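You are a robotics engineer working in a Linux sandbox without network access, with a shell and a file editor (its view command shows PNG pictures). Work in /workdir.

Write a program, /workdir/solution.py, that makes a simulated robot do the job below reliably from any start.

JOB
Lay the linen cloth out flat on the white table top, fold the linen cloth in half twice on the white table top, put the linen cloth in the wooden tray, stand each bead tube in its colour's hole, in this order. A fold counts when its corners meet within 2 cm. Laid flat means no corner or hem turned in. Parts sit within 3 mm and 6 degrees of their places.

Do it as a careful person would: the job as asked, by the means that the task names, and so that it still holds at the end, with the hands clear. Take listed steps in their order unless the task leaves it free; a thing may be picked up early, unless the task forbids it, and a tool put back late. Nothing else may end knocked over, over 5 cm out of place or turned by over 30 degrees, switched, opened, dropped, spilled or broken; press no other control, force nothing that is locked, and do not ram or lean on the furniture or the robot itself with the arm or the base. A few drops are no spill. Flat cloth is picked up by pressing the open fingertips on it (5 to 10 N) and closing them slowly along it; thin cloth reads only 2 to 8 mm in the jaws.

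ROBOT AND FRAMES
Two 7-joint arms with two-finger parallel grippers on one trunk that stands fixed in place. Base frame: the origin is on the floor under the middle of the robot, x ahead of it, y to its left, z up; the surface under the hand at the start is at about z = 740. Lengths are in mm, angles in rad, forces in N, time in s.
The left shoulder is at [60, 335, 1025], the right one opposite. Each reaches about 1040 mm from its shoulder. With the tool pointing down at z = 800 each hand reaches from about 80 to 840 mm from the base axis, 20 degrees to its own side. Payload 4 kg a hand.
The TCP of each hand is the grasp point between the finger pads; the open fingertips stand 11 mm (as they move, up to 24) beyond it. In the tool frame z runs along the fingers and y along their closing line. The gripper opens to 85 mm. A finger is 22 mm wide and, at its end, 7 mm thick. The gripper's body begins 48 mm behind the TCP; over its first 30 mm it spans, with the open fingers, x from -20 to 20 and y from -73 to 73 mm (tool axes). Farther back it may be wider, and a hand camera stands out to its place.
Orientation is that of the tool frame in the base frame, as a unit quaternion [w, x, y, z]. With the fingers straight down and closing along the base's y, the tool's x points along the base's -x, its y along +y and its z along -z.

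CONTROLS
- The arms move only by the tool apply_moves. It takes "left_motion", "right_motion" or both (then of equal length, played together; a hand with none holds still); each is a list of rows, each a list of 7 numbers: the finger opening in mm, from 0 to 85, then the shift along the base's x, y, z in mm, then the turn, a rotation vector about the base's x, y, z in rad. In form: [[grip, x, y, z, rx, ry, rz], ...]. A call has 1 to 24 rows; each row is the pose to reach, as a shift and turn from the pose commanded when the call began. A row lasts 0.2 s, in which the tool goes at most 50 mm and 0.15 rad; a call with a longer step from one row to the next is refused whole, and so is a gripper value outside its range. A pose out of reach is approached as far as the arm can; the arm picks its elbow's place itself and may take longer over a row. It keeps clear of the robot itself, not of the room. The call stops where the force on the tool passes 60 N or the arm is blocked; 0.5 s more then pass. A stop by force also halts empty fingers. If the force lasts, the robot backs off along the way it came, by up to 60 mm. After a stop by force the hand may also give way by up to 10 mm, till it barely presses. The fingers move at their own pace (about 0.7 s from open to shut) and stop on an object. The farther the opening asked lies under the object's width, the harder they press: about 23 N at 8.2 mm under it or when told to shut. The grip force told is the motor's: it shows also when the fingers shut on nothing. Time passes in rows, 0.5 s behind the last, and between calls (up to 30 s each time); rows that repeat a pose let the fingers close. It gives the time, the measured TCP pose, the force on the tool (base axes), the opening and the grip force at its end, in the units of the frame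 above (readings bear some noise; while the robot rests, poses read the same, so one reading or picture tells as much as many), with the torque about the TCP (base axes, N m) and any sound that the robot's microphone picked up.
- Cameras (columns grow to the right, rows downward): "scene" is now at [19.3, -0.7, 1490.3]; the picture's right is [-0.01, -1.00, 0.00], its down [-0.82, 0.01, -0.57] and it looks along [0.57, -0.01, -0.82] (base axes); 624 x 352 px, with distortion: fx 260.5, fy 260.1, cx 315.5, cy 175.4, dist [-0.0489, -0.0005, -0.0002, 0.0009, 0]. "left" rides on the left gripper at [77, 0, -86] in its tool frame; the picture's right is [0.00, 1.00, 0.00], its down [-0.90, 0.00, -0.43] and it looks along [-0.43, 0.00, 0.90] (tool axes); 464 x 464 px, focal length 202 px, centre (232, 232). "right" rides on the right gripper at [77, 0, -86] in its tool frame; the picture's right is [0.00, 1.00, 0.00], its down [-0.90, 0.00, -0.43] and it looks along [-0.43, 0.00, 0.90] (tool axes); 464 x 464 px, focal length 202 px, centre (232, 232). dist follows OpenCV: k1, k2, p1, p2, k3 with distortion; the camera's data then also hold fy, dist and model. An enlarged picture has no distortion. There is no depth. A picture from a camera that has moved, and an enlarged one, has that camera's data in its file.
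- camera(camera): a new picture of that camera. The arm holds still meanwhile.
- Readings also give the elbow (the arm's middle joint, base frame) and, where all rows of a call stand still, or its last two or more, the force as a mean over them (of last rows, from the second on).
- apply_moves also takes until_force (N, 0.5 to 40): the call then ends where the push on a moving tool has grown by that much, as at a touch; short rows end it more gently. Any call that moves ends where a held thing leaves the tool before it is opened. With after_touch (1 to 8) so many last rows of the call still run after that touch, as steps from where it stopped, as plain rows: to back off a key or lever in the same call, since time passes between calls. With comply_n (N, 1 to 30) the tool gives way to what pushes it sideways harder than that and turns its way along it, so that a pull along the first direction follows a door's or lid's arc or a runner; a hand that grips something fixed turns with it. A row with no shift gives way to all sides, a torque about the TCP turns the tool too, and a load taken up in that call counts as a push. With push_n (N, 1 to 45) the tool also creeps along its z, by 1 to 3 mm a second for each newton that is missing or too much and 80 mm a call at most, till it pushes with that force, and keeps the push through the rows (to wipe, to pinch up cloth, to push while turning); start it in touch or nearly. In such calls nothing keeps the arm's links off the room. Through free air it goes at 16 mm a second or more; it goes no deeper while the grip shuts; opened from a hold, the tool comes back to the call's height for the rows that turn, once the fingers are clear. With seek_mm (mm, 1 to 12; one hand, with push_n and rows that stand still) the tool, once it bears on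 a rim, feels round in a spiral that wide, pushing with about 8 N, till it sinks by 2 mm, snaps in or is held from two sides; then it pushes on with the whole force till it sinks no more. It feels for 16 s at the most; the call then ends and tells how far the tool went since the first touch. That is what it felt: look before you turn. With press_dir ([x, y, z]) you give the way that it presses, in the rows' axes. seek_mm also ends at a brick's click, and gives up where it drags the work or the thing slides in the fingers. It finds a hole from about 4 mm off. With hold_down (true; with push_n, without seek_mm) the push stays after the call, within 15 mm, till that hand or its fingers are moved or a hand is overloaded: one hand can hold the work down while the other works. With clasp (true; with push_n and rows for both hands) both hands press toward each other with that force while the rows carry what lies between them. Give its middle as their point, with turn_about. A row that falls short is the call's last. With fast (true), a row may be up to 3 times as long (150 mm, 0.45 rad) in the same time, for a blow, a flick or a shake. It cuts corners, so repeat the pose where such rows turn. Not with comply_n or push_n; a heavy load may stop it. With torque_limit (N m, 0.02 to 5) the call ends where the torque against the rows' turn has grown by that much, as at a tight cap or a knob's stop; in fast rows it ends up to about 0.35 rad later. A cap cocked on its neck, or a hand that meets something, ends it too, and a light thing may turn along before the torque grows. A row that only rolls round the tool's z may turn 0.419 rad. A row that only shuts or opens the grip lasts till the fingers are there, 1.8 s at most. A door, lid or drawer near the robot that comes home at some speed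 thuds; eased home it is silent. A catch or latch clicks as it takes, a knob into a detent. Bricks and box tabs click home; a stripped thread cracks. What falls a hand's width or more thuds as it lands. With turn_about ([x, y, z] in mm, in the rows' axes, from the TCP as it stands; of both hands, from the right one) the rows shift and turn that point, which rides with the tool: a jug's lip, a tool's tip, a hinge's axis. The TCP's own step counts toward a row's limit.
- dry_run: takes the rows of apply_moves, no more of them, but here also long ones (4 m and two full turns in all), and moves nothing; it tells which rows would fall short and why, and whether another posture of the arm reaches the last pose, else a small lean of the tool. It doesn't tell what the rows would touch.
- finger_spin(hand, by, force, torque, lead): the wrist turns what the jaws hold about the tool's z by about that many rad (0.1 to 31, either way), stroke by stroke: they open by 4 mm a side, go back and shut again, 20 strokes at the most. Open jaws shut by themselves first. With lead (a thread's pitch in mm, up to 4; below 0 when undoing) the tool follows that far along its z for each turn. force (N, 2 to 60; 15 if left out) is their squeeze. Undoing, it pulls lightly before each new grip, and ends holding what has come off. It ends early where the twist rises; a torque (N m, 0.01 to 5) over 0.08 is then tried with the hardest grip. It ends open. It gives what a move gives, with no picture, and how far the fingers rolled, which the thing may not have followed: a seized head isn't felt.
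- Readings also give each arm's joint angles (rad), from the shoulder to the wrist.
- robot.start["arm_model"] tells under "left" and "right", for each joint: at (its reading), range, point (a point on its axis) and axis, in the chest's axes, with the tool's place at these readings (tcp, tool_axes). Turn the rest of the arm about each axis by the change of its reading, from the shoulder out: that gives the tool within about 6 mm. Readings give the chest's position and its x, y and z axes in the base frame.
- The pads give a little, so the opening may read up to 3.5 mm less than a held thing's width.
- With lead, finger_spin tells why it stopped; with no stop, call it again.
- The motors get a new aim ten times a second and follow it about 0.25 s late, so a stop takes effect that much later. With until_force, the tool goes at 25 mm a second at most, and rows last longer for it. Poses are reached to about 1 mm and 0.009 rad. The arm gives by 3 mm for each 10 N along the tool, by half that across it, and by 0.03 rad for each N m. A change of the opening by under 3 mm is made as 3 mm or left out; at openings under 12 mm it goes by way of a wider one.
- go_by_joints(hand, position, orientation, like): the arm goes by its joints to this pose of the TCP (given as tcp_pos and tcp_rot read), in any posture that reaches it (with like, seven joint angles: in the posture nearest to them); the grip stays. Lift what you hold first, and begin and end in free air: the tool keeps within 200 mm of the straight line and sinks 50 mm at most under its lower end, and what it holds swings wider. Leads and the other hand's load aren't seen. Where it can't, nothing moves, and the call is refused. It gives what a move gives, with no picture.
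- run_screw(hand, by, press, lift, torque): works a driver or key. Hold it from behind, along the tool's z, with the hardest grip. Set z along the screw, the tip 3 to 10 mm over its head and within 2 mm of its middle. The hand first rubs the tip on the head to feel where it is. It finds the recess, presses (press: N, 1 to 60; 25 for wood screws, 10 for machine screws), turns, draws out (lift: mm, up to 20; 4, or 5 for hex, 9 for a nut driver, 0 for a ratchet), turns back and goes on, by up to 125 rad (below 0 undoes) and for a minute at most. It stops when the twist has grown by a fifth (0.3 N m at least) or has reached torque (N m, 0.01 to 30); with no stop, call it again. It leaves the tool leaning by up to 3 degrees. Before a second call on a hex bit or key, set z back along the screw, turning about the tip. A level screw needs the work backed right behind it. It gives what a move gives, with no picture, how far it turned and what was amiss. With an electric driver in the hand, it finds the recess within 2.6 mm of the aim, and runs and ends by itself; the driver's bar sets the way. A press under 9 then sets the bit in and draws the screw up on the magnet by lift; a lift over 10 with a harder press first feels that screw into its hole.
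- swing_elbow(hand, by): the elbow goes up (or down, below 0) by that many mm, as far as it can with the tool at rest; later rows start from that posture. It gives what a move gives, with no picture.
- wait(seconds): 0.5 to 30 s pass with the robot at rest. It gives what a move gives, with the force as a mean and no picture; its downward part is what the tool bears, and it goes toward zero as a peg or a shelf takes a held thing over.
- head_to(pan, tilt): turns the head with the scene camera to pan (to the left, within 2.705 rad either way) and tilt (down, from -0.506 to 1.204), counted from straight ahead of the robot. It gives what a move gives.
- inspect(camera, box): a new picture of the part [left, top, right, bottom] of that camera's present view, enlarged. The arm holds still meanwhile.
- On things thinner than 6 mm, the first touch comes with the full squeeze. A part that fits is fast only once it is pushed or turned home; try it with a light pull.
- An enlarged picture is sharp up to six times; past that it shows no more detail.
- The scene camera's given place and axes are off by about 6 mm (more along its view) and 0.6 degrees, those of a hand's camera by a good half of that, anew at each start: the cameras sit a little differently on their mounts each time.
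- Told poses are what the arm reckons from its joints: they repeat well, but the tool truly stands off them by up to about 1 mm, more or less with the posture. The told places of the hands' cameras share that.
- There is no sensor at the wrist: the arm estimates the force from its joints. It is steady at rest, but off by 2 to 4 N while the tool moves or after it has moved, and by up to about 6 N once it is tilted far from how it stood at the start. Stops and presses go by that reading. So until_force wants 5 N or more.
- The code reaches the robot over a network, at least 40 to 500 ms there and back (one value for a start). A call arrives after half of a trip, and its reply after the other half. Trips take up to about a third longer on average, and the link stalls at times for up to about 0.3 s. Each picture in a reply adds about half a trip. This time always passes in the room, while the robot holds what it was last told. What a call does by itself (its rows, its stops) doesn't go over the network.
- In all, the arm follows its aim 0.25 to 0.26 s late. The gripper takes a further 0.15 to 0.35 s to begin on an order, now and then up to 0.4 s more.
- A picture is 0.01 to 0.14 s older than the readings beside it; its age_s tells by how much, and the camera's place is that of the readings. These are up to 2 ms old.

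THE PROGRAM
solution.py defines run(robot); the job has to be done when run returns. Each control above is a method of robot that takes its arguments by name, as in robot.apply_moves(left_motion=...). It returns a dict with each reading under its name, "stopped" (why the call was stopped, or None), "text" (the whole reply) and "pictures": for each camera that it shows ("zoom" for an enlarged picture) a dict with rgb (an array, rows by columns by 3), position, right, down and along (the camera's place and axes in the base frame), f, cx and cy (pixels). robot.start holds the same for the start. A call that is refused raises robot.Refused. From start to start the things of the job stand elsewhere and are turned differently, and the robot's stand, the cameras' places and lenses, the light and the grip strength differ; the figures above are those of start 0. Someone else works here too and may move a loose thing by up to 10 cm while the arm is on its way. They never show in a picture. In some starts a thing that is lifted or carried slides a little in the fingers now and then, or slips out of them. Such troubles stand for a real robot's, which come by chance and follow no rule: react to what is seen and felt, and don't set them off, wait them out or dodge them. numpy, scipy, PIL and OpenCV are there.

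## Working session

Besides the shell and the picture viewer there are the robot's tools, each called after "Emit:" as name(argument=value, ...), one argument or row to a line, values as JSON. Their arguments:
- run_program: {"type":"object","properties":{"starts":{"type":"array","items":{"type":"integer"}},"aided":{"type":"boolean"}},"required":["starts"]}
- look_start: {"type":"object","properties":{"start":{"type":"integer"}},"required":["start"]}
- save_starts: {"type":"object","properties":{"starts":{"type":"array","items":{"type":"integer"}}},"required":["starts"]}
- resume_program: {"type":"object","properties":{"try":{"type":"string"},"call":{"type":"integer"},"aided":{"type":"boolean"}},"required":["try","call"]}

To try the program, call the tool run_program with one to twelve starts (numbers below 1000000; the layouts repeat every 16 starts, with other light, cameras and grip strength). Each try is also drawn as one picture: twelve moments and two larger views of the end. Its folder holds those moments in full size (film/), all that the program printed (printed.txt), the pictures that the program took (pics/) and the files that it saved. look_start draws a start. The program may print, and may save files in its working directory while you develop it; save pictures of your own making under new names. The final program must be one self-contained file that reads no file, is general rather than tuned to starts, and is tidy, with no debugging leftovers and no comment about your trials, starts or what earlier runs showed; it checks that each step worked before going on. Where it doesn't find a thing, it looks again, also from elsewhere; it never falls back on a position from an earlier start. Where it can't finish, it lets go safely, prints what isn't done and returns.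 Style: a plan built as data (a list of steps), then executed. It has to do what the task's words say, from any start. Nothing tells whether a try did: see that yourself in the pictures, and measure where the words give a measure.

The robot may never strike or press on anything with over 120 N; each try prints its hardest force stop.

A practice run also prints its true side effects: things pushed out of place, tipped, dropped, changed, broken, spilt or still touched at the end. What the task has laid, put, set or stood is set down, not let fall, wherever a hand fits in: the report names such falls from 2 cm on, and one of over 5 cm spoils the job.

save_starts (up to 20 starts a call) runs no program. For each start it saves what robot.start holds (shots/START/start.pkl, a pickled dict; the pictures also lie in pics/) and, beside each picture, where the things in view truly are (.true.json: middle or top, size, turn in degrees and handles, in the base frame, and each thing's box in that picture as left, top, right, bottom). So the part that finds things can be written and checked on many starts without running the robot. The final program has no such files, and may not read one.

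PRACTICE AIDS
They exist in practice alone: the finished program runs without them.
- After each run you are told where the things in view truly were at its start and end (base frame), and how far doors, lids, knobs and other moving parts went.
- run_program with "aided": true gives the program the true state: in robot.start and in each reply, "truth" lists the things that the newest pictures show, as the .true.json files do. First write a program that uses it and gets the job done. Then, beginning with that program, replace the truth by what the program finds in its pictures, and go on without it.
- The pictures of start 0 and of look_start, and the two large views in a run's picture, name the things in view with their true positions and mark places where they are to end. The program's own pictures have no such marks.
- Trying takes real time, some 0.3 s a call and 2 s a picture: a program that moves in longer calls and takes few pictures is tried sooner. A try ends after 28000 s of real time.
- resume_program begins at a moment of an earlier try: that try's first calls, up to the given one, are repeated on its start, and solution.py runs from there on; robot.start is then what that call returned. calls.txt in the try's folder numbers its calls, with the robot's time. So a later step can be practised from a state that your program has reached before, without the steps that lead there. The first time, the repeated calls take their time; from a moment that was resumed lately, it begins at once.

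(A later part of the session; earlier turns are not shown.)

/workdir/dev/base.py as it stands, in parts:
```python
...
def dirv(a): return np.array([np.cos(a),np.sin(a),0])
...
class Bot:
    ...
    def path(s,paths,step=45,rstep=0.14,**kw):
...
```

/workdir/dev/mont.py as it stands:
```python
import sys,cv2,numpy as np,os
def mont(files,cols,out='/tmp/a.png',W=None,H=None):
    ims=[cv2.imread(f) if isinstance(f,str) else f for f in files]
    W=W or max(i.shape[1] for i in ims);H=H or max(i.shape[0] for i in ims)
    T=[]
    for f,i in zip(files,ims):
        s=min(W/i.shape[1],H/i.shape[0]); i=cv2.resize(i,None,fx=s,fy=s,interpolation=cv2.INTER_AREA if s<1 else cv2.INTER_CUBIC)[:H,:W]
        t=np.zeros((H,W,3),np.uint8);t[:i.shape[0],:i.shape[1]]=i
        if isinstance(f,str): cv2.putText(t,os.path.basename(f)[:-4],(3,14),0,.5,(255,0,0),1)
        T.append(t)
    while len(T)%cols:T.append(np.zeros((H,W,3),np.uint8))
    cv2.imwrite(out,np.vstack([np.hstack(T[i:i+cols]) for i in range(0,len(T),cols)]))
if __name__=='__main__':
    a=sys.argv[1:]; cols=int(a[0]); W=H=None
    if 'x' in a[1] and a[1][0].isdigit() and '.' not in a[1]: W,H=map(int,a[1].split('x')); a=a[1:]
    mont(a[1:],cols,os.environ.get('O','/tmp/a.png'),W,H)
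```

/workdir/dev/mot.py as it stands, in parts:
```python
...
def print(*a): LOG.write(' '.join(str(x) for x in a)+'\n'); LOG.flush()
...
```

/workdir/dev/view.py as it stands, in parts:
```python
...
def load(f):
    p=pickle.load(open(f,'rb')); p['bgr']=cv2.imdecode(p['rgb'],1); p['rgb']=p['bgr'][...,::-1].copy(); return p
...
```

View /tmp/a.png

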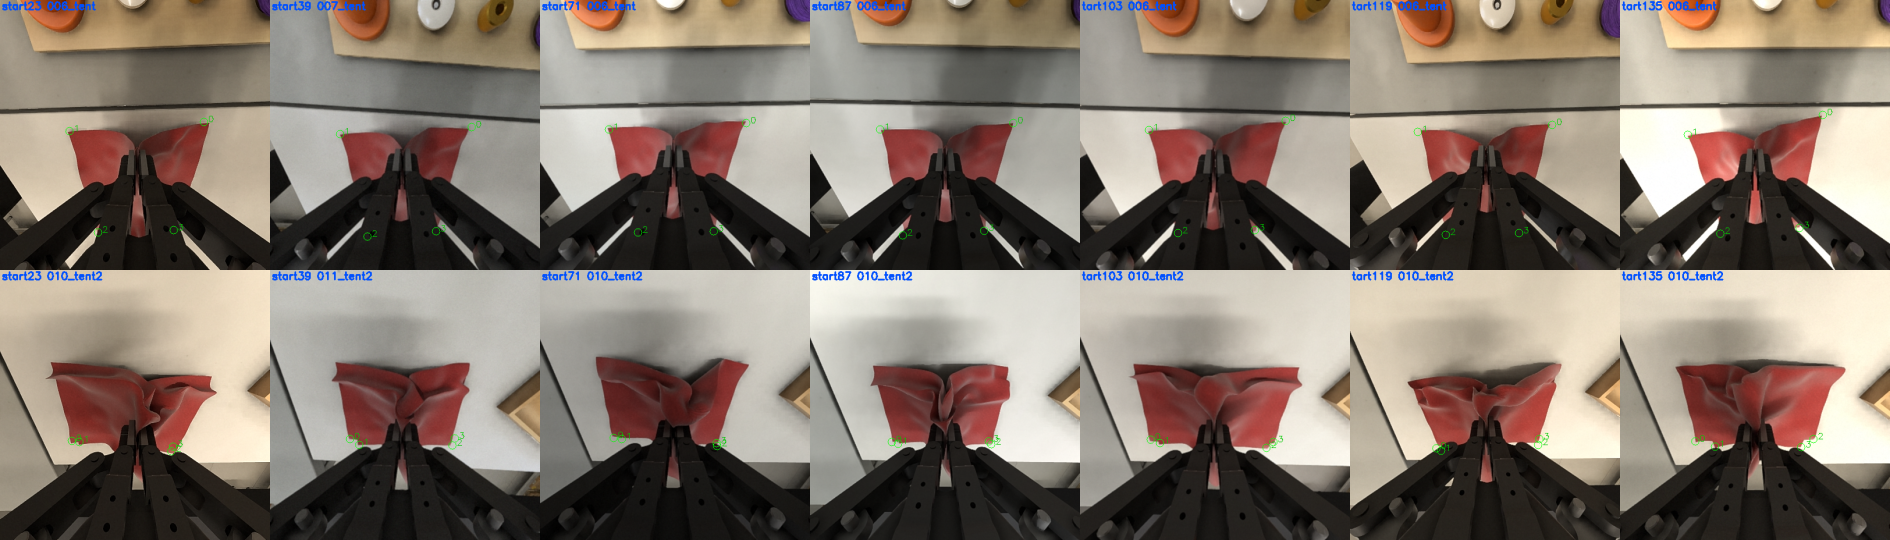

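```bash
cd /workdir && ls && ls dev runs | head -100 && cat dev/base.py dev/kin.py
```

```text
dev
pics
runs
shots
solution.py
start0
dev:
base.py
kin.py
mont.py
mot.py
view.py
vis.py

runs:
002_start4
003_start4
004_start0
004_start1
004_start3
004_start6
004_start7
004_start8
005_start3
005_start4
005_start7
006_start3
006_start4
006_start7
007_start103
007_start119
007_start23
007_start39
007_start55
007_start7
007_start71
007_start87
008_start23
008_start39
008_start55
008_start7
008_start71
008_start87
009_start103
009_start119
009_start23
009_start39
009_start55
009_start7
009_start71
009_start87
010_start119
010_start23
010_start39
010_start7
010_start71
010_start87
011_start119
011_start23
011_start39
011_start7
011_start71
012_start119
013_start103
013_start119
013_start135
013_start23
013_start39
013_start7
013_start71
013_start87
import numpy as np, cv2, time, pickle
from scipy.spatial.transform import Rotation as Rot
UP=np.array([0,0,1.])
SH={'left':np.array([60,335,1025.]),'right':np.array([60,-335,1025.])}
def quat_R(q): return Rot.from_quat([q[1],q[2],q[3],q[0]]).as_matrix()
def R_quat(R):
    q=Rot.from_matrix(R).as_quat(); return [float(q[3]),float(q[0]),float(q[1]),float(q[2])]
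def rv(v): return Rot.from_rotvec(v).as_matrix()
def unit(v): return np.asarray(v,float)/np.linalg.norm(v)
def dirv(a): return np.array([np.cos(a),np.sin(a),0])
def az(v): return np.arctan2(v[1],v[0])
def wrap(a): return (a+np.pi)%(2*np.pi)-np.pi
def ori(head,lean=0,roll=0):
    return rv([0,0,head])@rv([0,-lean,0])@np.diag([1.,-1,-1])@rv([0,0,roll])
def need_lean(h,p,head,lo=0,lim=715):
    for a in np.arange(lo,1.5,0.03):
        if np.linalg.norm(p-309.5*ori(head,a)[:,2]-SH[h])<lim: return a
    return None
class Bot:
    def __init__(s,robot):
        s.r=robot; s.last=robot.start; s.grip={h:(85. if robot.start[h+'_finger_gap']>80 else (0. if robot.start[h+'_finger_gap']<10 else robot.start[h+'_finger_gap'])) for h in('left','right')}
        s.n=0; s.T0=time.time()
    def call(s,name,**kw):
        o=getattr(s.r,name)(**kw)
        if 'left_tcp_pos' in o: s.last=o
        if 'truth' in o: s.truth=o['truth']
        return o
    def cloth(s):
        c=[t for t in getattr(s,'truth',s.last.get('truth',[])) if t['name']=='linen cloth']
        return c[0] if c else None
    def corners(s): return np.array(s.cloth()['own_corners'])
    def pos(s,h): return np.array(s.last[h+'_tcp_pos'],float)
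    def R(s,h): return quat_R(s.last[h+'_tcp_rot'])
    def tip(s,h): return s.pos(h)+24*s.R(h)[:,2]
    def gap(s,h): return s.last[h+'_finger_gap']
    def force(s,h): return np.array(s.last[h+'_ft_force'])
    def st(s,tag):
        o=s.last;c=s.cloth(); I=lambda v:np.round(v).astype(int).tolist()
        print(tag,'t%.0f/%.0f'%(o['clock'],time.time()-s.T0),*[f"{h[0].upper()}{I(s.tip(h))} f{I(o[h+'_ft_force'])} g{o[h+'_finger_gap']}" for h in('left','right')],*([I(c['own_corners']),c['lies_open']] if c else []))
    def path(s,paths,step=45,rstep=0.14,**kw):
        hs=list(paths); cur={h:(s.pos(h),s.R(h)) for h in hs}; base=dict(cur)
        seq={h:[] for h in hs}
        for i in range(len(paths[hs[0]])):
            n=1;tg={}
            for h in hs:
                p,R,g=paths[h][i]
                p=cur[h][0] if p is None else np.array(p,float); R=cur[h][1] if R is None else R
                if g is not None: s.grip[h]=float(g)
                w=Rot.from_matrix(R@cur[h][1].T).as_rotvec(); tg[h]=(p,R,w)
                n=max(n,int(np.ceil(np.linalg.norm(p-cur[h][0])/step)),int(np.ceil(np.linalg.norm(w)/rstep)))
            for h in hs:
                p,R,w=tg[h]
                for k in range(1,n+1):
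                    seq[h].append((cur[h][0]+(p-cur[h][0])*k/n,rv(w*k/n)@cur[h][1],s.grip[h]))
                cur[h]=(p,R)
        N=len(seq[hs[0]])
        for a in range(0,N,24):
            m={}
            for h in hs:
                m[h+'_motion']=[[g]+[float(x) for x in p-base[h][0]]+[float(x) for x in Rot.from_matrix(R@base[h][1].T).as_rotvec()] for p,R,g in seq[h][a:a+24]]
                base[h]=seq[h][a:a+24][-1][:2]
            o=s.call('apply_moves',**m,**kw)
            if o['stopped']:
                if 'until_force' not in kw: print('stopped',o['stopped'])
                return o
        for h in hs:
            e=np.linalg.norm(s.pos(h)-cur[h][0]); er=np.linalg.norm(Rot.from_matrix(s.R(h)@cur[h][1].T).as_rotvec())
            if (e>6 or er>.05) and 'push_n' not in kw: print('  SHORT',h,round(e),round(er,2),[l for l in o['text'].split('\n') if 'short' in l or 'joint angles' in l and h in l])
        return o
    def move(s,h,p=None,R=None,g=None,**kw): return s.path({h:[(p,R,g)]},**kw)
    def face_out(s):
        P={}
        for h,sg in(('left',1),('right',-1)):
            R=s.R(h); P[h]=[(None,rv([0,0,sg*0.4*k])@R,None) for k in range(1,8)]
        s.path(P,rstep=.41)
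    def save(s,tag,p):
        s.n+=1; q=dict(p); q['rgb']=cv2.imencode('.png',p['rgb'][...,::-1])[1]
        q['truth']=getattr(s,'truth',None); q['read']={k:v for k,v in s.last.items() if k not in('pictures','truth','text','arm_model')}
        pickle.dump(q,open(f'd{s.n:03d}_{tag}.pkl','wb')); return p
    def cam(s,c,tag='p'): return s.save(tag,s.call('camera',camera=c)['pictures'][c])
    def zoom(s,c,box,tag='z'): return s.save(tag,s.call('inspect',camera=c,box=[int(x) for x in box])['pictures']['zoom'])
    def hand_pic(s,h):
        R=s.R(h); return dict(position=s.pos(h)+R@[77,0,-86],right=R[:,1],down=R@[-.9027,0,-.4302],along=R@[-.4302,0,.9027],f=202.4,cx=232,cy=232)
    def zoom_at(s,c,P,r,tag='z'):
        pic=s.r.start['pictures']['scene'] if c=='scene' and 'scene' in s.r.start['pictures'] else (s.hand_pic(c) if c!='scene' else None)
        if pic is None:
            if not hasattr(s,'sc'): s.sc=s.cam('scene')
            pic=s.sc
        u=project(pic,P); k=r*pic['f']/((np.array(P)-pic['position'])@pic['along'])
        W,H=(624,352) if c=='scene' else (464,464)
        return s.zoom(c,[max(0,u[0]-k),max(0,u[1]-k),min(W,u[0]+k),min(H,u[1]+k)],tag)
    def pinch(s,pts,Rs,g=30,f=7):
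        s.path({h:[(np.array([*pts[h][:2],800])-24*Rs[h][:,2]+[0,0,30],Rs[h],g),(np.array([*pts[h][:2],748])-24*Rs[h][:,2],None,None)] for h in pts})
        for h in pts:
            p=s.pos(h); s.move(h,p-[0,0,15],step=5,until_force=5)
            s.call('apply_moves',**{h+'_motion':[[x,0,0,0,0,0,0] for x in [g,g]+list(np.linspace(g,0,7)[1:])+[0]]},push_n=f,press_dir=[0,0,-1]); s.grip[h]=0
def thing(o,name): return [t for t in o['truth'] if t['name']==name]
def project(pic,P):
    d=np.asarray(P,float)-pic['position']; z=d@pic['along']; x=d@pic['right']/z; y=d@pic['down']/z
    if pic.get('dist') is not None:
        k1,k2,p1,p2,k3=pic['dist']; r=x*x+y*y; k=1+k1*r+k2*r*r+k3*r**3
        x,y=x*k+2*p1*x*y+p2*(r+2*x*x),y*k+p1*(r+2*y*y)+2*p2*x*y
    return np.stack([pic['cx']+pic['f']*x,pic['cy']+pic.get('fy',pic['f'])*y],-1)
def rodr(a,t):
    K=np.array([[0,-a[2],a[1]],[a[2],0,-a[0]],[-a[1],a[0],0]])
    return np.eye(3)+np.sin(t)*K+(1-np.cos(t))*K@K
class Kin:
    def __init__(s,start,h):
        m=start['arm_model'][h]; s.at=np.array(m['at']); s.P=np.array(m['point']); s.A=np.array([unit(a) for a in m['axis']])
        s.tcp=np.array(m['tcp']); s.R=np.array(m['tool_axes']).T; s.rng=np.array(m['range']); s.o=np.array(start['chest position'])
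    def fk(s,q):
        R=np.eye(3);t=s.o.copy();P=[];A=[]
        for i in range(7):
            P.append(R@s.P[i]+t);A.append(R@s.A[i])
            Ri=rodr(s.A[i],q[i]-s.at[i]); t=t+R@(s.P[i]-Ri@s.P[i]); R=R@Ri
        return R@s.tcp+t,R@s.R,np.array(P),np.array(A)
    def ik(s,p,R,q0,it=60):
        q=np.array(q0,float)
        for _ in range(it):
            x,Rx,P,A=s.fk(q); e=np.r_[(p-x)/300,Rot.from_matrix(R@Rx.T).as_rotvec()]
            if np.linalg.norm(e)<1e-3: break
            J=np.vstack([np.cross(A,x-P).T/300,A.T])
            d=J.T@np.linalg.solve(J@J.T+1e-3*np.eye(6),e); d*=min(1,.4/np.abs(d).max())
            q=np.clip(q+d,s.rng[:,0],s.rng[:,1])
        return q,np.linalg.norm(e)
```

```bash
cd /workdir && cat dev/vis.py dev/mot.py dev/view.py; cat /tmp/common.py; cat /tmp/exp.py
```

```text
TZ=740.
def top_view(pic,cen,half,res=1.,z=TZ):
    n=int(2*half/res); g=(np.arange(n)-n/2+.5)*res
    X,Y=np.meshgrid(cen[0]-g,cen[1]-g,indexing='ij')
    P=np.stack([X,Y,np.full_like(X,z)],-1); u=project(pic,P).astype(np.float32)-.5
    return cv2.remap(pic['rgb'],u[...,0],u[...,1],cv2.INTER_LINEAR),P
def on_plane(pic,uv,z=TZ):
    uv=np.asarray(uv,float); x=(uv[...,0]-pic['cx'])/pic['f']; y=(uv[...,1]-pic['cy'])/pic.get('fy',pic['f'])
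    if pic.get('dist') is not None:
        q=cv2.undistortPoints(np.stack([x,y],-1).reshape(-1,1,2),np.eye(3),np.array(pic['dist'],float)).reshape(uv.shape); x,y=q[...,0],q[...,1]
    d=pic['along']+x[...,None]*pic['right']+y[...,None]*pic['down']
    return pic['position']+d*((z-pic['position'][2])/d[...,2])[...,None]
def red_mask(rgb):
    f=cv2.GaussianBlur(rgb,(0,0),.7).astype(np.float32)+4
    v=f.min(2); w=np.median(f[v>np.percentile(v,70)],axis=0); f=f/w
    r,g,b=f[...,0],f[...,1],f[...,2]
    return (r>1.3*g)&(r>1.25*b)&(np.abs(g-b)<.2*(r-np.minimum(g,b)))
def outline(pic,cen,half=260):
    im,P=top_view(pic,cen,half)
    m=cv2.morphologyEx(red_mask(im).astype(np.uint8),cv2.MORPH_CLOSE,np.ones((3,3),np.uint8))
    cs=cv2.findContours(m,cv2.RETR_EXTERNAL,cv2.CHAIN_APPROX_NONE)[0]
    c=max(cs,key=cv2.contourArea)[:,0]
    pts=P[c[:,1],c[:,0],:2]
    if np.sum(pts[:,0]*np.roll(pts[:,1],-1)-pts[:,1]*np.roll(pts[:,0],-1))<0: pts=pts[::-1]
    from scipy.ndimage import gaussian_filter1d
    pts=gaussian_filter1d(pts,1,axis=0,mode='wrap')
    s=np.r_[0,np.cumsum(np.linalg.norm(np.roll(pts,-1,0)-pts,axis=1))]; t=np.arange(0,s[-1],1.)
    return np.stack([np.interp(t,s,np.r_[pts[:,k],pts[0,k]]) for k in(0,1)],1)
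def cross2(a,b): return a[...,0]*b[...,1]-a[...,1]*b[...,0]
def vertices(c):
    n=len(c); a=c-np.roll(c,10,0); b=np.roll(c,-10,0)-c
    turn=np.arctan2(cross2(a,b),(a*b).sum(1)); out=[]
    for i in range(n):
        if turn[i]<.5 or turn[i]<turn[np.arange(i-12,i+13)%n].max(): continue
        sides=[]
        for sg in(-1,1):
            L=14
            for k in range(16,300,3):
                q=c[(i+sg*np.arange(4,k))%n]; d=unit(q[-1]-q[0])
                if np.abs(cross2(q-q[0],d)).max()>1.5+.02*k: break
                L=k
            q=c[(i+sg*np.arange(4,min(L,40)))%n]; m=q.mean(0); d=np.linalg.svd(q-m)[2][0]; d*=np.sign(d@(m-c[i])); sides.append((m,d,L))
        (m0,d0,L0),(m1,d1,L1)=sides
        tip=m0+d0*cross2(m1-m0,d1)/cross2(d0,d1)
        out.append(dict(i=i,p=c[i],tip=tip,blunt=np.linalg.norm(tip-c[i]),angle=np.degrees(np.arccos(np.clip(d0@d1,-1,1))),into=unit(d0+d1),L=(L0,L1),d=(d0,d1)))
    return out
def area(c): return abs(cross2(c,np.roll(c,-1,0)).sum())/2
LOG=open('log.txt','w')
def print(*a): LOG.write(' '.join(str(x) for x in a)+'\n'); LOG.flush()
def v3(p,z=0): return np.array([p[0],p[1],z],float)
SG={'left':1,'right':-1}
def radial(h,p): return az(np.asarray(p)[:2]-SH[h][:2])
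def pose(tip,yaw,tilt=(0,0)): return np.r_[tip,yaw,tilt[0],tilt[1]].astype(float)
def rot_of(q): return rv([q[5],-q[4],0])@ori(q[3])
def reach(h,q): return np.linalg.norm(q[:3]-333.5*rot_of(q)[:,2]-SH[h])
def near_yaw(h,p,yaw): r=radial(h,p); return r+wrap(yaw-r)
def leaning(h,tip,yaw,lo=0,lim=680):
    u=dirv(radial(h,tip))
    for a in np.arange(lo,1.4,.02):
        q=pose(tip,yaw,a*u)
        if reach(h,q)<lim: break
    return q
def at(q,p=None,z=None,dz=0):
    q=q.copy()
    if p is not None: q[:len(p)]=p
    if z is not None: q[2]=z
    q[2]+=dz; return q
def pinch_pose(h,p,line):
    r=radial(h,p); best=None
    for d in np.radians(np.arange(-90,91,5)):
        for flip in (0,np.pi):
            rel=wrap(line+d+flip-r)
            if abs(rel)>1.9: continue
            for a in np.arange(0,.9,.03):
                q=pose(v3(p,740),r+rel,a*dirv(r+rel))
                if max(reach(h,q),reach(h,at(q,z=820)))<710:
                    c=abs(d)+1.5*a+.1*abs(rel)
                    if best is None or c<best[0]: best=(c,q)
                    break
    return best[1]
class Bot2(Bot):
    def __init__(s,r):
        Bot.__init__(s,r); s.kin={h:Kin(r.start,h) for h in SG} if 'arm_model' in r.start else None
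    def q(s,h):
        R=s.R(h); z=R[:,2]; a=np.arccos(np.clip(-z[2],-1,1)); t=z[:2]*a/max(np.sin(a),1e-9)
        return pose(s.tip(h),near_yaw(h,s.tip(h),az((rv([t[1],-t[0],0]).T@R)[:,0])),t)
    def go(s,P,g=None,step=42,**kw):
        if g is not None:
            for h in P: s.grip[h]=float(g)
        cur={h:s.q(h) for h in P}; W={h:[] for h in P}
        for i in range(len(next(iter(P.values())))):
            n=1
            for h in P:
                d=P[h][i]-cur[h]; turn=abs(d[3])+np.linalg.norm(d[4:])
                n=max(n,int(np.ceil((np.linalg.norm(d[:3])+24*np.linalg.norm(d[4:]))/step)),int(np.ceil(turn/.135)))
            for h in P:
                for k in range(1,n+1):
                    q=cur[h]+(P[h][i]-cur[h])*k/n; R=rot_of(q); W[h].append((q[:3]-24*R[:,2],R,None))
                cur[h]=P[h][i]
        return s.path(W,step=50,rstep=.149,**kw)
    def home(s,h):
        q=s.parkq(h); R=rot_of(q); p=q[:3]-24*R[:,2]
        j,e=s.kin[h].ik(p,R,[-.6,.3,-.6,1.9,.2,.9,0])
        s.call('go_by_joints',hand=h,position=[float(x) for x in p],orientation=R_quat(R),like=[float(x) for x in j])
    def parkq(s,h): return pose([420,SG[h]*380,1000],0,(.2,0))
    def survey(s,cen,tag='top'):
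        h='left'; r=radial(h,cen)
        for a in np.arange(0.15,1,.03):
            q=pose(UP,r,a*dirv(r)); R=rot_of(q); q[:3]=v3(cen,740)-280*R[:,2]-50*R[:,0]
            if reach(h,q)<690: break
        s.go({h:[q],'right':[pose([380,-380,980],0.,(.1,0))]},g=85)
        pic=s.zoom_at(h,v3(cen,740),230,tag); return outline(pic,cen)
    def grab(s,h,v,g=26,f=7,depth=16,refine=True):
        p=v['tip']+depth*v['into']; q=pinch_pose(h,p,az(v['into'])); R=rot_of(q)
        hov=at(q,q[:3]-90*R[:,2]-20*R[:,0])
        s.go({h:[at(s.q(h),z=max(s.q(h)[2],880)),at(hov,z=max(hov[2],880)),hov]},g=60)
        if refine:
            pic=s.zoom_at(h,v3(p,740),90,'close'); V=vertices(outline(pic,p,110)); v=min(V,key=lambda w:np.linalg.norm(w['tip']-v['tip']))
            p=v['tip']+depth*v['into']; q=at(q,p); print('refined',np.round(v['tip']),round(v['angle']),v['L'],np.round(q,2))
        low=11*np.sin(np.linalg.norm(q[4:]))
        s.go({h:[at(q,z=790),at(q,z=790),at(q,z=746+low)]},g=g)
        s.call('apply_moves',**{h+'_motion':[[x,0,0,0,0,0,0] for x in [g,g,g,g,g*.75,g*.5,0,0]]},push_n=f,press_dir=[0,0,-1]); s.grip[h]=0; s.st('pinch')
        return wrap(q[3]-az(v['into']))
def show(V):
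    for v in V: print('   ',np.round(v['tip']),round(v['angle']),round(v['blunt'],1),v['L'])
import pickle,glob,cv2,numpy as np,sys,os
sys.path.insert(0,'/workdir/dev')
from base import project
from mont import mont
def load(f):
    p=pickle.load(open(f,'rb')); p['bgr']=cv2.imdecode(p['rgb'],1); p['rgb']=p['bgr'][...,::-1].copy(); return p
def corners(p):
    c=[t for t in (p.get('truth') or []) if t['name']=='linen cloth']
    return np.array(c[0]['own_corners']) if c else None
def marked(f,lab=None):
    p=load(f); im=p['bgr'].copy(); C=corners(p)
    if C is not None:
        for i,u in enumerate(project(p,C)):
            if np.abs(u).max()<5000:
                cv2.circle(im,(int(u[0]),int(u[1])),7,(0,255,0),1); cv2.putText(im,str(i),(int(u[0])+7,int(u[1])),0,.5,(0,200,0),1)
    cv2.putText(im,lab or (f.split('/')[-2][-7:]+' '+os.path.basename(f)[1:-4]),(3,16),0,.6,(255,80,0),2)
    return im
if __name__=='__main__':
    a=sys.argv[1:]; W,H=map(int,a[1].split('x'))
    mont([marked(f) for f in a[2:]],int(a[0]),os.environ.get('O','/tmp/a.png'),W,H)
def table(b):
    t=thing(b.r.start,'white table top')[0]; y=np.radians(t['yaw']); left=-dirv(y); back=dirv(y+np.pi/2)
    o=v3(t['top'])+340*left-312.5*back
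    return o,-left,back
def nip(b,h,q,g=40,f=9,z0=746):
    low=11*np.sin(np.linalg.norm(q[4:]))
    b.go({h:[at(q,z=795),at(q,z=795),at(q,z=z0+low)]},g=g)
    b.call('apply_moves',**{h+'_motion':[[float(x),0,0,0,0,0,0] for x in [g,g,g,g]+list(np.arange(g-10,11,-10))+[0,0]]},push_n=f,press_dir=[0,0,-1]); b.grip[h]=0
def rise(b,hs,dz=30):
    b.call('apply_moves',**{h+'_motion':[[b.grip[h],0,0,dz*k/2,0,0,0] for k in(1,2)] for h in hs})
def grab(b,h,tip,into,depth=26,g=44):
    for k in range(3):
        q=pinch_pose(h,tip+depth*into,az(into)); R=rot_of(q)
        hov=at(q,q[:3]-100*R[:,2]-25*R[:,0])
        b.go({h:[at(b.q(h),z=max(b.q(h)[2],850)),at(hov,z=max(hov[2],850)),hov]},g=60)
        pic=b.zoom_at(h,v3(tip,740),90,'close'); V=vertices(outline(pic,tip,110)); v=min(V,key=lambda w:np.linalg.norm(w['tip']-tip))
        tip,into=v['tip'],v['into']; q=pinch_pose(h,tip+depth*into,az(into))
        nip(b,h,q,g); rise(b,[h],40)
        if b.gap(h)>1.2: return wrap(q[3]-az(into))
def seq(L): return {h:[p[h] for p in L] for h in L[0]}
def look(b,tag,cen=None):
    b.go({h:[leaning(h,at(b.q(h),z=max(b.q(h)[2],860))[:3],b.q(h)[3])] for h in SG})
    b.go({'right':[pose([380,-380,980],0.,(.1,0))]})
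    c=b.survey(b.corners().mean(0) if cen is None else cen,tag); C=b.corners()
    print(tag,'t%d'%b.last['clock'],np.round(C).astype(int).tolist(),b.cloth()['lies_open'],b.cloth()['top_z'],'area',round(area(c)),'d',[round(np.linalg.norm(C[i]-C[j])) for i,j in((0,1),(3,2),(0,3),(1,2),(0,2),(1,3))])
    return c
def lay7(b,rel):
    o,rt,bk=table(b); b.truth=b.r.start['truth']
    b.home('left'); b.home('right')
    C=b.corners()
    grab(b,'left',C[0,:2],unit(C[:,:2].mean(0)-C[0,:2]))
    q=b.q('left'); b.go({'left':[at(q,q[:2]+[-25,35],z=770)]},step=15)
    b.cam('left'); C=b.corners()
    grab(b,'right',C[3,:2],unit(C[:,:2].mean(0)-C[3,:2]))
    def pair(s,z,span,lim=700):
        P={}
        for h,sg in(('left',-1),('right',1)):
            p=o+145*rt+s*bk+sg*span/2*rt; p[2]=z
            P[h]=leaning(h,p,near_yaw(h,p,az(bk+sg*rt)),lim=lim)
        return P
    s0=0
    b.go({h:[leaning(h,at(b.q(h),z=950)[:3],b.q(h)[3])] for h in SG},step=40)
    b.go(seq([pair(s0,1030,180)]),step=40)
    b.go(seq([pair(s0,1030,215)]),step=8,until_force=5); span=np.linalg.norm(b.tip('left')-b.tip('right')); b.st('taut %d'%span)
    L=[pair(s0+30,990,span),pair(s0+130,900,span),pair(s0+220,810,span),pair(s0+270,765,span),pair(s0+300,{'press':745,'low':750}[rel],span)]
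    b.go(seq(L),step=25); b.st('laid')
    if rel=='press':
        b.call('apply_moves',**{h+'_motion':[[float(x),0,0,0,0,0,0] for x in [0,0,14,24,34,44,44]] for h in SG},push_n=5,press_dir=[0,0,-1]); b.grip={h:44. for h in SG}
    else: b.go({h:[b.q(h)]*4 for h in SG},g=44)
    rise(b,SG,40)
def strokes(b,I):
    for i in I:
        C=b.corners(); u=unit((C[i]-C.mean(0))[:2]); p=C[i,:2]-30*u; q=pinch_pose('left',p,az(u)+np.pi/2)
        b.go({'left':[at(q,z=800),at(q,z=746)]},g=0)
        b.call('apply_moves',left_motion=[[0,float(u[0]*k),float(u[1]*k),0,0,0,0] for k in(0,0,0,5,10,15,20)],push_n=4,press_dir=[0,0,-1]); rise(b,['left'],50)
def nip2(b,Q,g,f=9,z0=746,st=10):
    b.go({h:[at(q,z=795),at(q,z=795),at(q,z=z0+11*np.sin(np.linalg.norm(q[4:])))] for h,q in Q.items()},g=g)
    b.call('apply_moves',**{h+'_motion':[[float(x),0,0,0,0,0,0] for x in [g,g,g,g]+list(np.arange(g-st,11,-st))+[0,0]] for h in Q},push_n=f,press_dir=[0,0,-1])
    for h in Q: b.grip[h]=0
def tr(b,tag,P):
    b.zoom_at('scene',P,190,tag); print(tag,[b.gap(h) for h in SG],np.round(b.corners()).astype(int).tolist())
def shift(Q,d,z,tilt=None):
    P={}
    for h,q in Q.items():
        P[h]=at(q,q[:2]+d[:2],z=z)
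        if tilt is not None: P[h][4:]+=tilt[:2]
        while reach(h,P[h])>705: P[h][4:]+=.02*dirv(radial(h,P[h]))[:2]
    return P
def drape(b,Q,u,s0,s1,hang,z1,tilt,floor=740):
    mid=lambda:np.mean([b.tip(h) for h in Q],0)
    rise(b,list(Q),30); b.go(seq([shift(Q,0*u,820),shift(Q,s0*u,floor+hang+25)]),step=25); b.call('wait',seconds=.5); tr(b,'hang',mid()-[0,0,70])
    L=[shift(Q,(s0+(s1-s0)*t)*u,z,-u*tilt*t) for t,z in((.12,floor+hang-5),(.45,floor+hang*.6),(.8,floor+hang*.25),(1,z1))]
    b.go(seq(L),step=18); tr(b,'down',mid())
    b.go({h:[L[-1][h]]*3 for h in Q},g=30)
    b.go(seq([shift(L[-1],15*u,z1+12),shift(L[-1],25*u,z1+60)]),step=15)
PATHS={'steep':lambda H:[(0,H+25),(23,H-5),(85,H*.6),(152,H*.25),(190,14)],
 'shallow':lambda H:[(0,H+12),(70,H-12),(115,H-40),(170,H-85),(215,14)],
 'long':lambda H:[(0,H+12),(40,H-10),(100,H*.55),(160,H*.25),(260,14)],
 'vshallow':lambda H:[(0,H+8),(110,H-14),(170,H-40),(230,H-85),(270,14)]}
def offs(b,u,pairs):
    C=b.corners(); w=np.array([-u[1],u[0],0]); return [[int(round((C[i]-C[j])@a)) for a in(u,w,UP)] for i,j in pairs]
def lay(b,Q,u,end,name,H,step=22):
    P=PATHS[name](H); d=end-np.mean([q[:3] for q in Q.values()],0)-P[-1][0]*u
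    b.go(seq([shift({h:b.q(h) for h in Q},0*u,740+H+25),shift(Q,d,740+H+25)]),step=35); b.call('wait',seconds=.5); hz=b.corners()[:,2]-740
    b.go(seq([shift(Q,d+s*u,740+z) for s,z in P]),step=step); return hz
def letgo(b,hs,u,z,sweep=40):
    Q={h:b.q(h) for h in hs}; b.go({h:[Q[h]]*3 for h in hs},g=30)
    b.go(seq([shift(Q,sweep*u,z),shift(Q,(sweep+10)*u,z+60)]),step=15)
def over_edge(b,Q,o,bk,H,lat):
    m=np.mean([q[:3] for q in Q.values()],0); rt=np.array([bk[1],-bk[0],0]); d=(o+lat*rt)-m; d[2]=0
    b.go(seq([shift({h:b.q(h) for h in Q},0*bk,740+H+25),shift(Q,d-50*bk,740+H+25)]),step=35); b.call('wait',seconds=.5); print('hang',[b.gap(h) for h in Q],np.round(b.corners()[:,2]-740))
    b.go(seq([shift(Q,d+s*bk,740+z) for s,z in((-50,H-45),(10,55),(80,35),(150,16))]),step=22)
def run(robot):
    b=Bot2(robot); rng=np.random.default_rng(int(robot.start['pictures']['scene']['rgb'].astype(int).sum())+3)
    g=float(rng.choice([58,72])); f=float(rng.choice([10,15])); g2=float(rng.choice([72,85])); a=rng.choice([22,34]); g3=float(rng.choice([58,72])); ins=18; print(g,f,g2,a,g3)
    lay7(b,'low'); b.go({'right':[pose([380,-380,980],0.,(.1,0))]}); b.cam('left'); strokes(b,(0,3)); look(b,'flat'); o,rt,bk=table(b)
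    C=b.corners(); C[:,2]=740
    if b.cloth()['lies_open']<.9: return
    ml,mr=(C[0]+C[1])/2,(C[2]+C[3])/2; w=unit(mr-ml); u=np.array([w[1],-w[0],0]); mid=(ml+mr)/2
    Q={'left':pose(ml+ins*w,az(-w)),'right':pose(mr-ins*w,az(-w))}
    b.go({h:[at(Q[h],z=880)] for h in SG},g=g); nip2(b,Q,g,f); gs=[b.gap(h) for h in SG]; rise(b,SG); b.go({h:[at(Q[h],z=785)] for h in SG},step=15); b.cam('left','tent'); b.cam('right','tentR'); b.cam('scene')
    print('tent',gs,[b.gap(h) for h in SG],np.round((b.corners()-mid)@u))
    over_edge(b,Q,o,bk,137-g/2,150); letgo(b,SG,bk,754,g/2+10); c=look(b,'fold1'); h='left'
    C=b.corners(); C[:,2]=740; ml,mr=(C[0]+C[1])/2,(C[2]+C[3])/2; w=unit(mr-ml); u=np.array([-w[1],w[0],0])
    p=(ml+mr)/2+66*u; Q={h:pose(p,az(u))}; b.go({h:[at(Q[h],z=820)]},g=g2); nip2(b,Q,g2,f,748); gs=b.gap(h); rise(b,[h]); b.go({h:[at(Q[h],z=785)]},step=15); b.cam('left','tent2'); b.cam('scene')
    print('tent2',gs,b.gap(h),np.round((b.corners()-p)@w))
    Q={h:pose(p,az(bk)+np.pi/2)}; over_edge(b,Q,o,bk,137-g2/2,150); letgo(b,[h],bk,757,g2/2+10); c=look(b,'fold2')
    r=cv2.minAreaRect(c.astype(np.float32)); print(np.round(r[1])); cen=v3(r[0],740); p=cen+bk*(((c-cen[:2])@bk[:2]).max()-a)
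    Q={h:pose(p,az(bk)+np.pi/2)}; b.go({h:[at(Q[h],z=860)]},g=g3); nip2(b,Q,g3,f,756); gs=b.gap(h); rise(b,[h]); H=137-a-g3/2+10
    T=[t for t in b.truth if t['name']=='wooden tray' and 'top' in t][0]; ty=np.radians(T['yaw']); ty-=np.pi/2*np.round((ty-az(rt))/(np.pi/2)); v=dirv(ty)
    b.go({h:[at(Q[h],Q[h][:2]-50*bk[:2],z=740+H+45)]},step=25); print('hang3',gs,b.gap(h),np.round(b.corners()[:,2]-740)); b.zoom_at('scene',b.tip(h)-[0,0,50],150,'hang3')
    Q={h:pose(v3(T['top'],930),ty+np.pi/2)}; b.go(seq([shift(Q,-135*v,740+H+45)]),step=25); end=68-a-g3/2
    b.go(seq([shift(Q,s*v,z) for s,z in((-135,740+H+5),(-70,820),(-20,795),(end,775),(end,757))]),step=18); print('down',np.round(b.corners()))
    b.call('apply_moves',left_motion=[[float(x),float(v[0]*x/2),float(v[1]*x/2),0,0,0,0] for x in [0,0]+list(np.linspace(14,g3,5))+[g3]],push_n=6,press_dir=[0,0,-1]); b.grip[h]=g3; rise(b,[h],50)
    look(b,'tray',v3(T['top'],740))
```

```bash
cd /workdir && ls shots/0 shots/0/pics && python3 - <<'E'
import json,glob
t=json.load(open('shots/0/pics/000_scene.true.json'))
for x in (t if isinstance(t,list) else t['things']): print(json.dumps(x)[:420])
E
cat dev/mont.py
```

```text
shots/0:
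pics
start.pkl

shots/0/pics:
000_left.json
000_left.png
000_left.true.json
000_right.json
000_right.png
000_right.true.json
000_scene.json
000_scene.png
000_scene.true.json
{"name": "linen cloth", "centre": [776.0, 144.0, 757.0], "corners": [[674.0, 103.0, 766.0], [753.0, 37.0, 744.0], [895.0, 91.0, 741.0], [784.0, 238.0, 745.0]], "top_z": 796.0, "own_corners": [[784.0, 238.0, 745.0], [760.0, 166.0, 742.0], [674.0, 103.0, 766.0], [895.0, 91.0, 741.0]], "lies_open": 0.34, "box": [256, 110, 306, 145]}
{"name": "white table top", "top": [704.0, -35.0, 740.0], "size": [680.0, 625.0], "yaw": -135.0}
{"name": "wooden tray", "top": [579.0, -111.0, 745.0], "size": [174.0, 174.0], "yaw": 63.0}
{"name": "wooden tray", "centre": [556.0, -100.0, 754.0], "size": [184.0, 234.0, 28.0], "yaw": 63.0, "tilt": 0, "foot_top_z": [740.0, 768.0], "box": [303, 139, 378, 210]}
{"name": "bead tube", "centre": [415.0, 43.0, 768.0], "size": [24.0, 24.0, 56.0], "yaw": 97.0, "tilt": 0, "foot_top_z": [740.0, 796.0], "box": [296, 197, 304, 212]}
{"name": "bead tube", "centre": [368.0, -21.0, 768.0], "size": [24.0, 24.0, 56.0], "yaw": 110.0, "tilt": 0, "foot_top_z": [740.0, 796.0], "box": [316, 211, 325, 226]}
{"name": "bead tube", "centre": [479.0, -244.0, 768.0], "size": [24.0, 24.0, 56.0], "yaw": -166.0, "tilt": 0, "foot_top_z": [740.0, 796.0], "box": [383, 180, 393, 195]}
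{"name": "bead tube", "centre": [319.0, -70.0, 768.0], "size": [24.0, 24.0, 56.0], "yaw": -160.0, "tilt": 0, "foot_top_z": [740.0, 796.0], "box": [333, 226, 343, 241]}
import sys,cv2,numpy as np,os
def mont(files,cols,out='/tmp/a.png',W=None,H=None):
    ims=[cv2.imread(f) if isinstance(f,str) else f for f in files]
    W=W or max(i.shape[1] for i in ims);H=H or max(i.shape[0] for i in ims)
    T=[]
    for f,i in zip(files,ims):
        s=min(W/i.shape[1],H/i.shape[0]); i=cv2.resize(i,None,fx=s,fy=s,interpolation=cv2.INTER_AREA if s<1 else cv2.INTER_CUBIC)[:H,:W]
        t=np.zeros((H,W,3),np.uint8);t[:i.shape[0],:i.shape[1]]=i
        if isinstance(f,str): cv2.putText(t,os.path.basename(f)[:-4],(3,14),0,.5,(255,0,0),1)
        T.append(t)
    while len(T)%cols:T.append(np.zeros((H,W,3),np.uint8))
    cv2.imwrite(out,np.vstack([np.hstack(T[i:i+cols]) for i in range(0,len(T),cols)]))
if __name__=='__main__':
    a=sys.argv[1:]; cols=int(a[0]); W=H=None
    if 'x' in a[1] and a[1][0].isdigit() and '.' not in a[1]: W,H=map(int,a[1].split('x')); a=a[1:]
    mont(a[1:],cols,os.environ.get('O','/tmp/a.png'),W,H)
```

```bash
cd /workdir && cat > dev/layouts.py <<'E'
import json,numpy as np,cv2,sys
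sys.path.insert(0,'dev')
from mont import mont
from base import dirv
ims=[]
for s in range(16):
    T=json.load(open(f'shots/{s}/pics/000_scene.true.json')); T=T if isinstance(T,list) else T['things']
    im=np.full((400,460,3),255,np.uint8); k=.3
    px=lambda p:(int(230-p[1]*k),int(385-p[0]*k))
    def rect(c,sz,yaw,col):
        a=dirv(np.radians(yaw))[:2];b=np.array([-a[1],a[0]]); P=[np.array(c[:2])+i*a*sz[0]/2+j*b*sz[1]/2 for i,j in((1,1),(1,-1),(-1,-1),(-1,1))]
        cv2.polylines(im,[np.array([px(p) for p in P])],True,col,1)
    for t in T:
        if t['name']=='white table top': rect(t['top'],t['size'],t['yaw'],(0,0,0))
        elif t['name']=='wooden tray': rect(t.get('top',t.get('centre')),t['size'],t['yaw'],(0,120,200))
        elif t['name']=='bead tube': cv2.circle(im,px(t['centre']),4,(200,0,0),-1)
        elif t['name']=='linen cloth':
            cv2.polylines(im,[np.array([px(p) for p in t['own_corners']])],True,(0,0,255),1)
        else: print(t['name'])
    for sg in(1,-1):
        cv2.circle(im,px([60,335*sg]),4,(0,150,0),-1); cv2.circle(im,px([60,335*sg]),int(700*k),(0,200,0),1);cv2.circle(im,px([60,335*sg]),int(900*k),(150,220,150),1)
    cv2.putText(im,str(s),(5,20),0,.7,(0,0,0),2); ims.append(im)
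mont(ims,4,'/tmp/a.png')
E
python3 dev/layouts.py; O=/tmp/b.png python3 dev/mont.py 4 468x264 $(for i in $(seq 0 15); do echo shots/$i/pics/000_scene.png; done)
```

```text
cone holder
tension disc
violet cord cone
tension weight
spooler parts board
tension disc
guide mast
guide arm
cone holder
tension disc
tension weight
violet cord cone
spooler parts board
tension disc
guide arm
cone holder
tension disc
tension weight
violet cord cone
spooler parts board
tension disc
guide arm
guide mast
cone holder
tension disc
cone holder
tension disc
violet cord cone
tension weight
cone holder
tension disc
cone holder
tension disc
cone holder
tension disc
violet cord cone
tension weight
spooler parts board
cone holder
tension disc
violet cord cone
tension weight
cone holder
cone holder
tension disc
tension weight
violet cord cone
```

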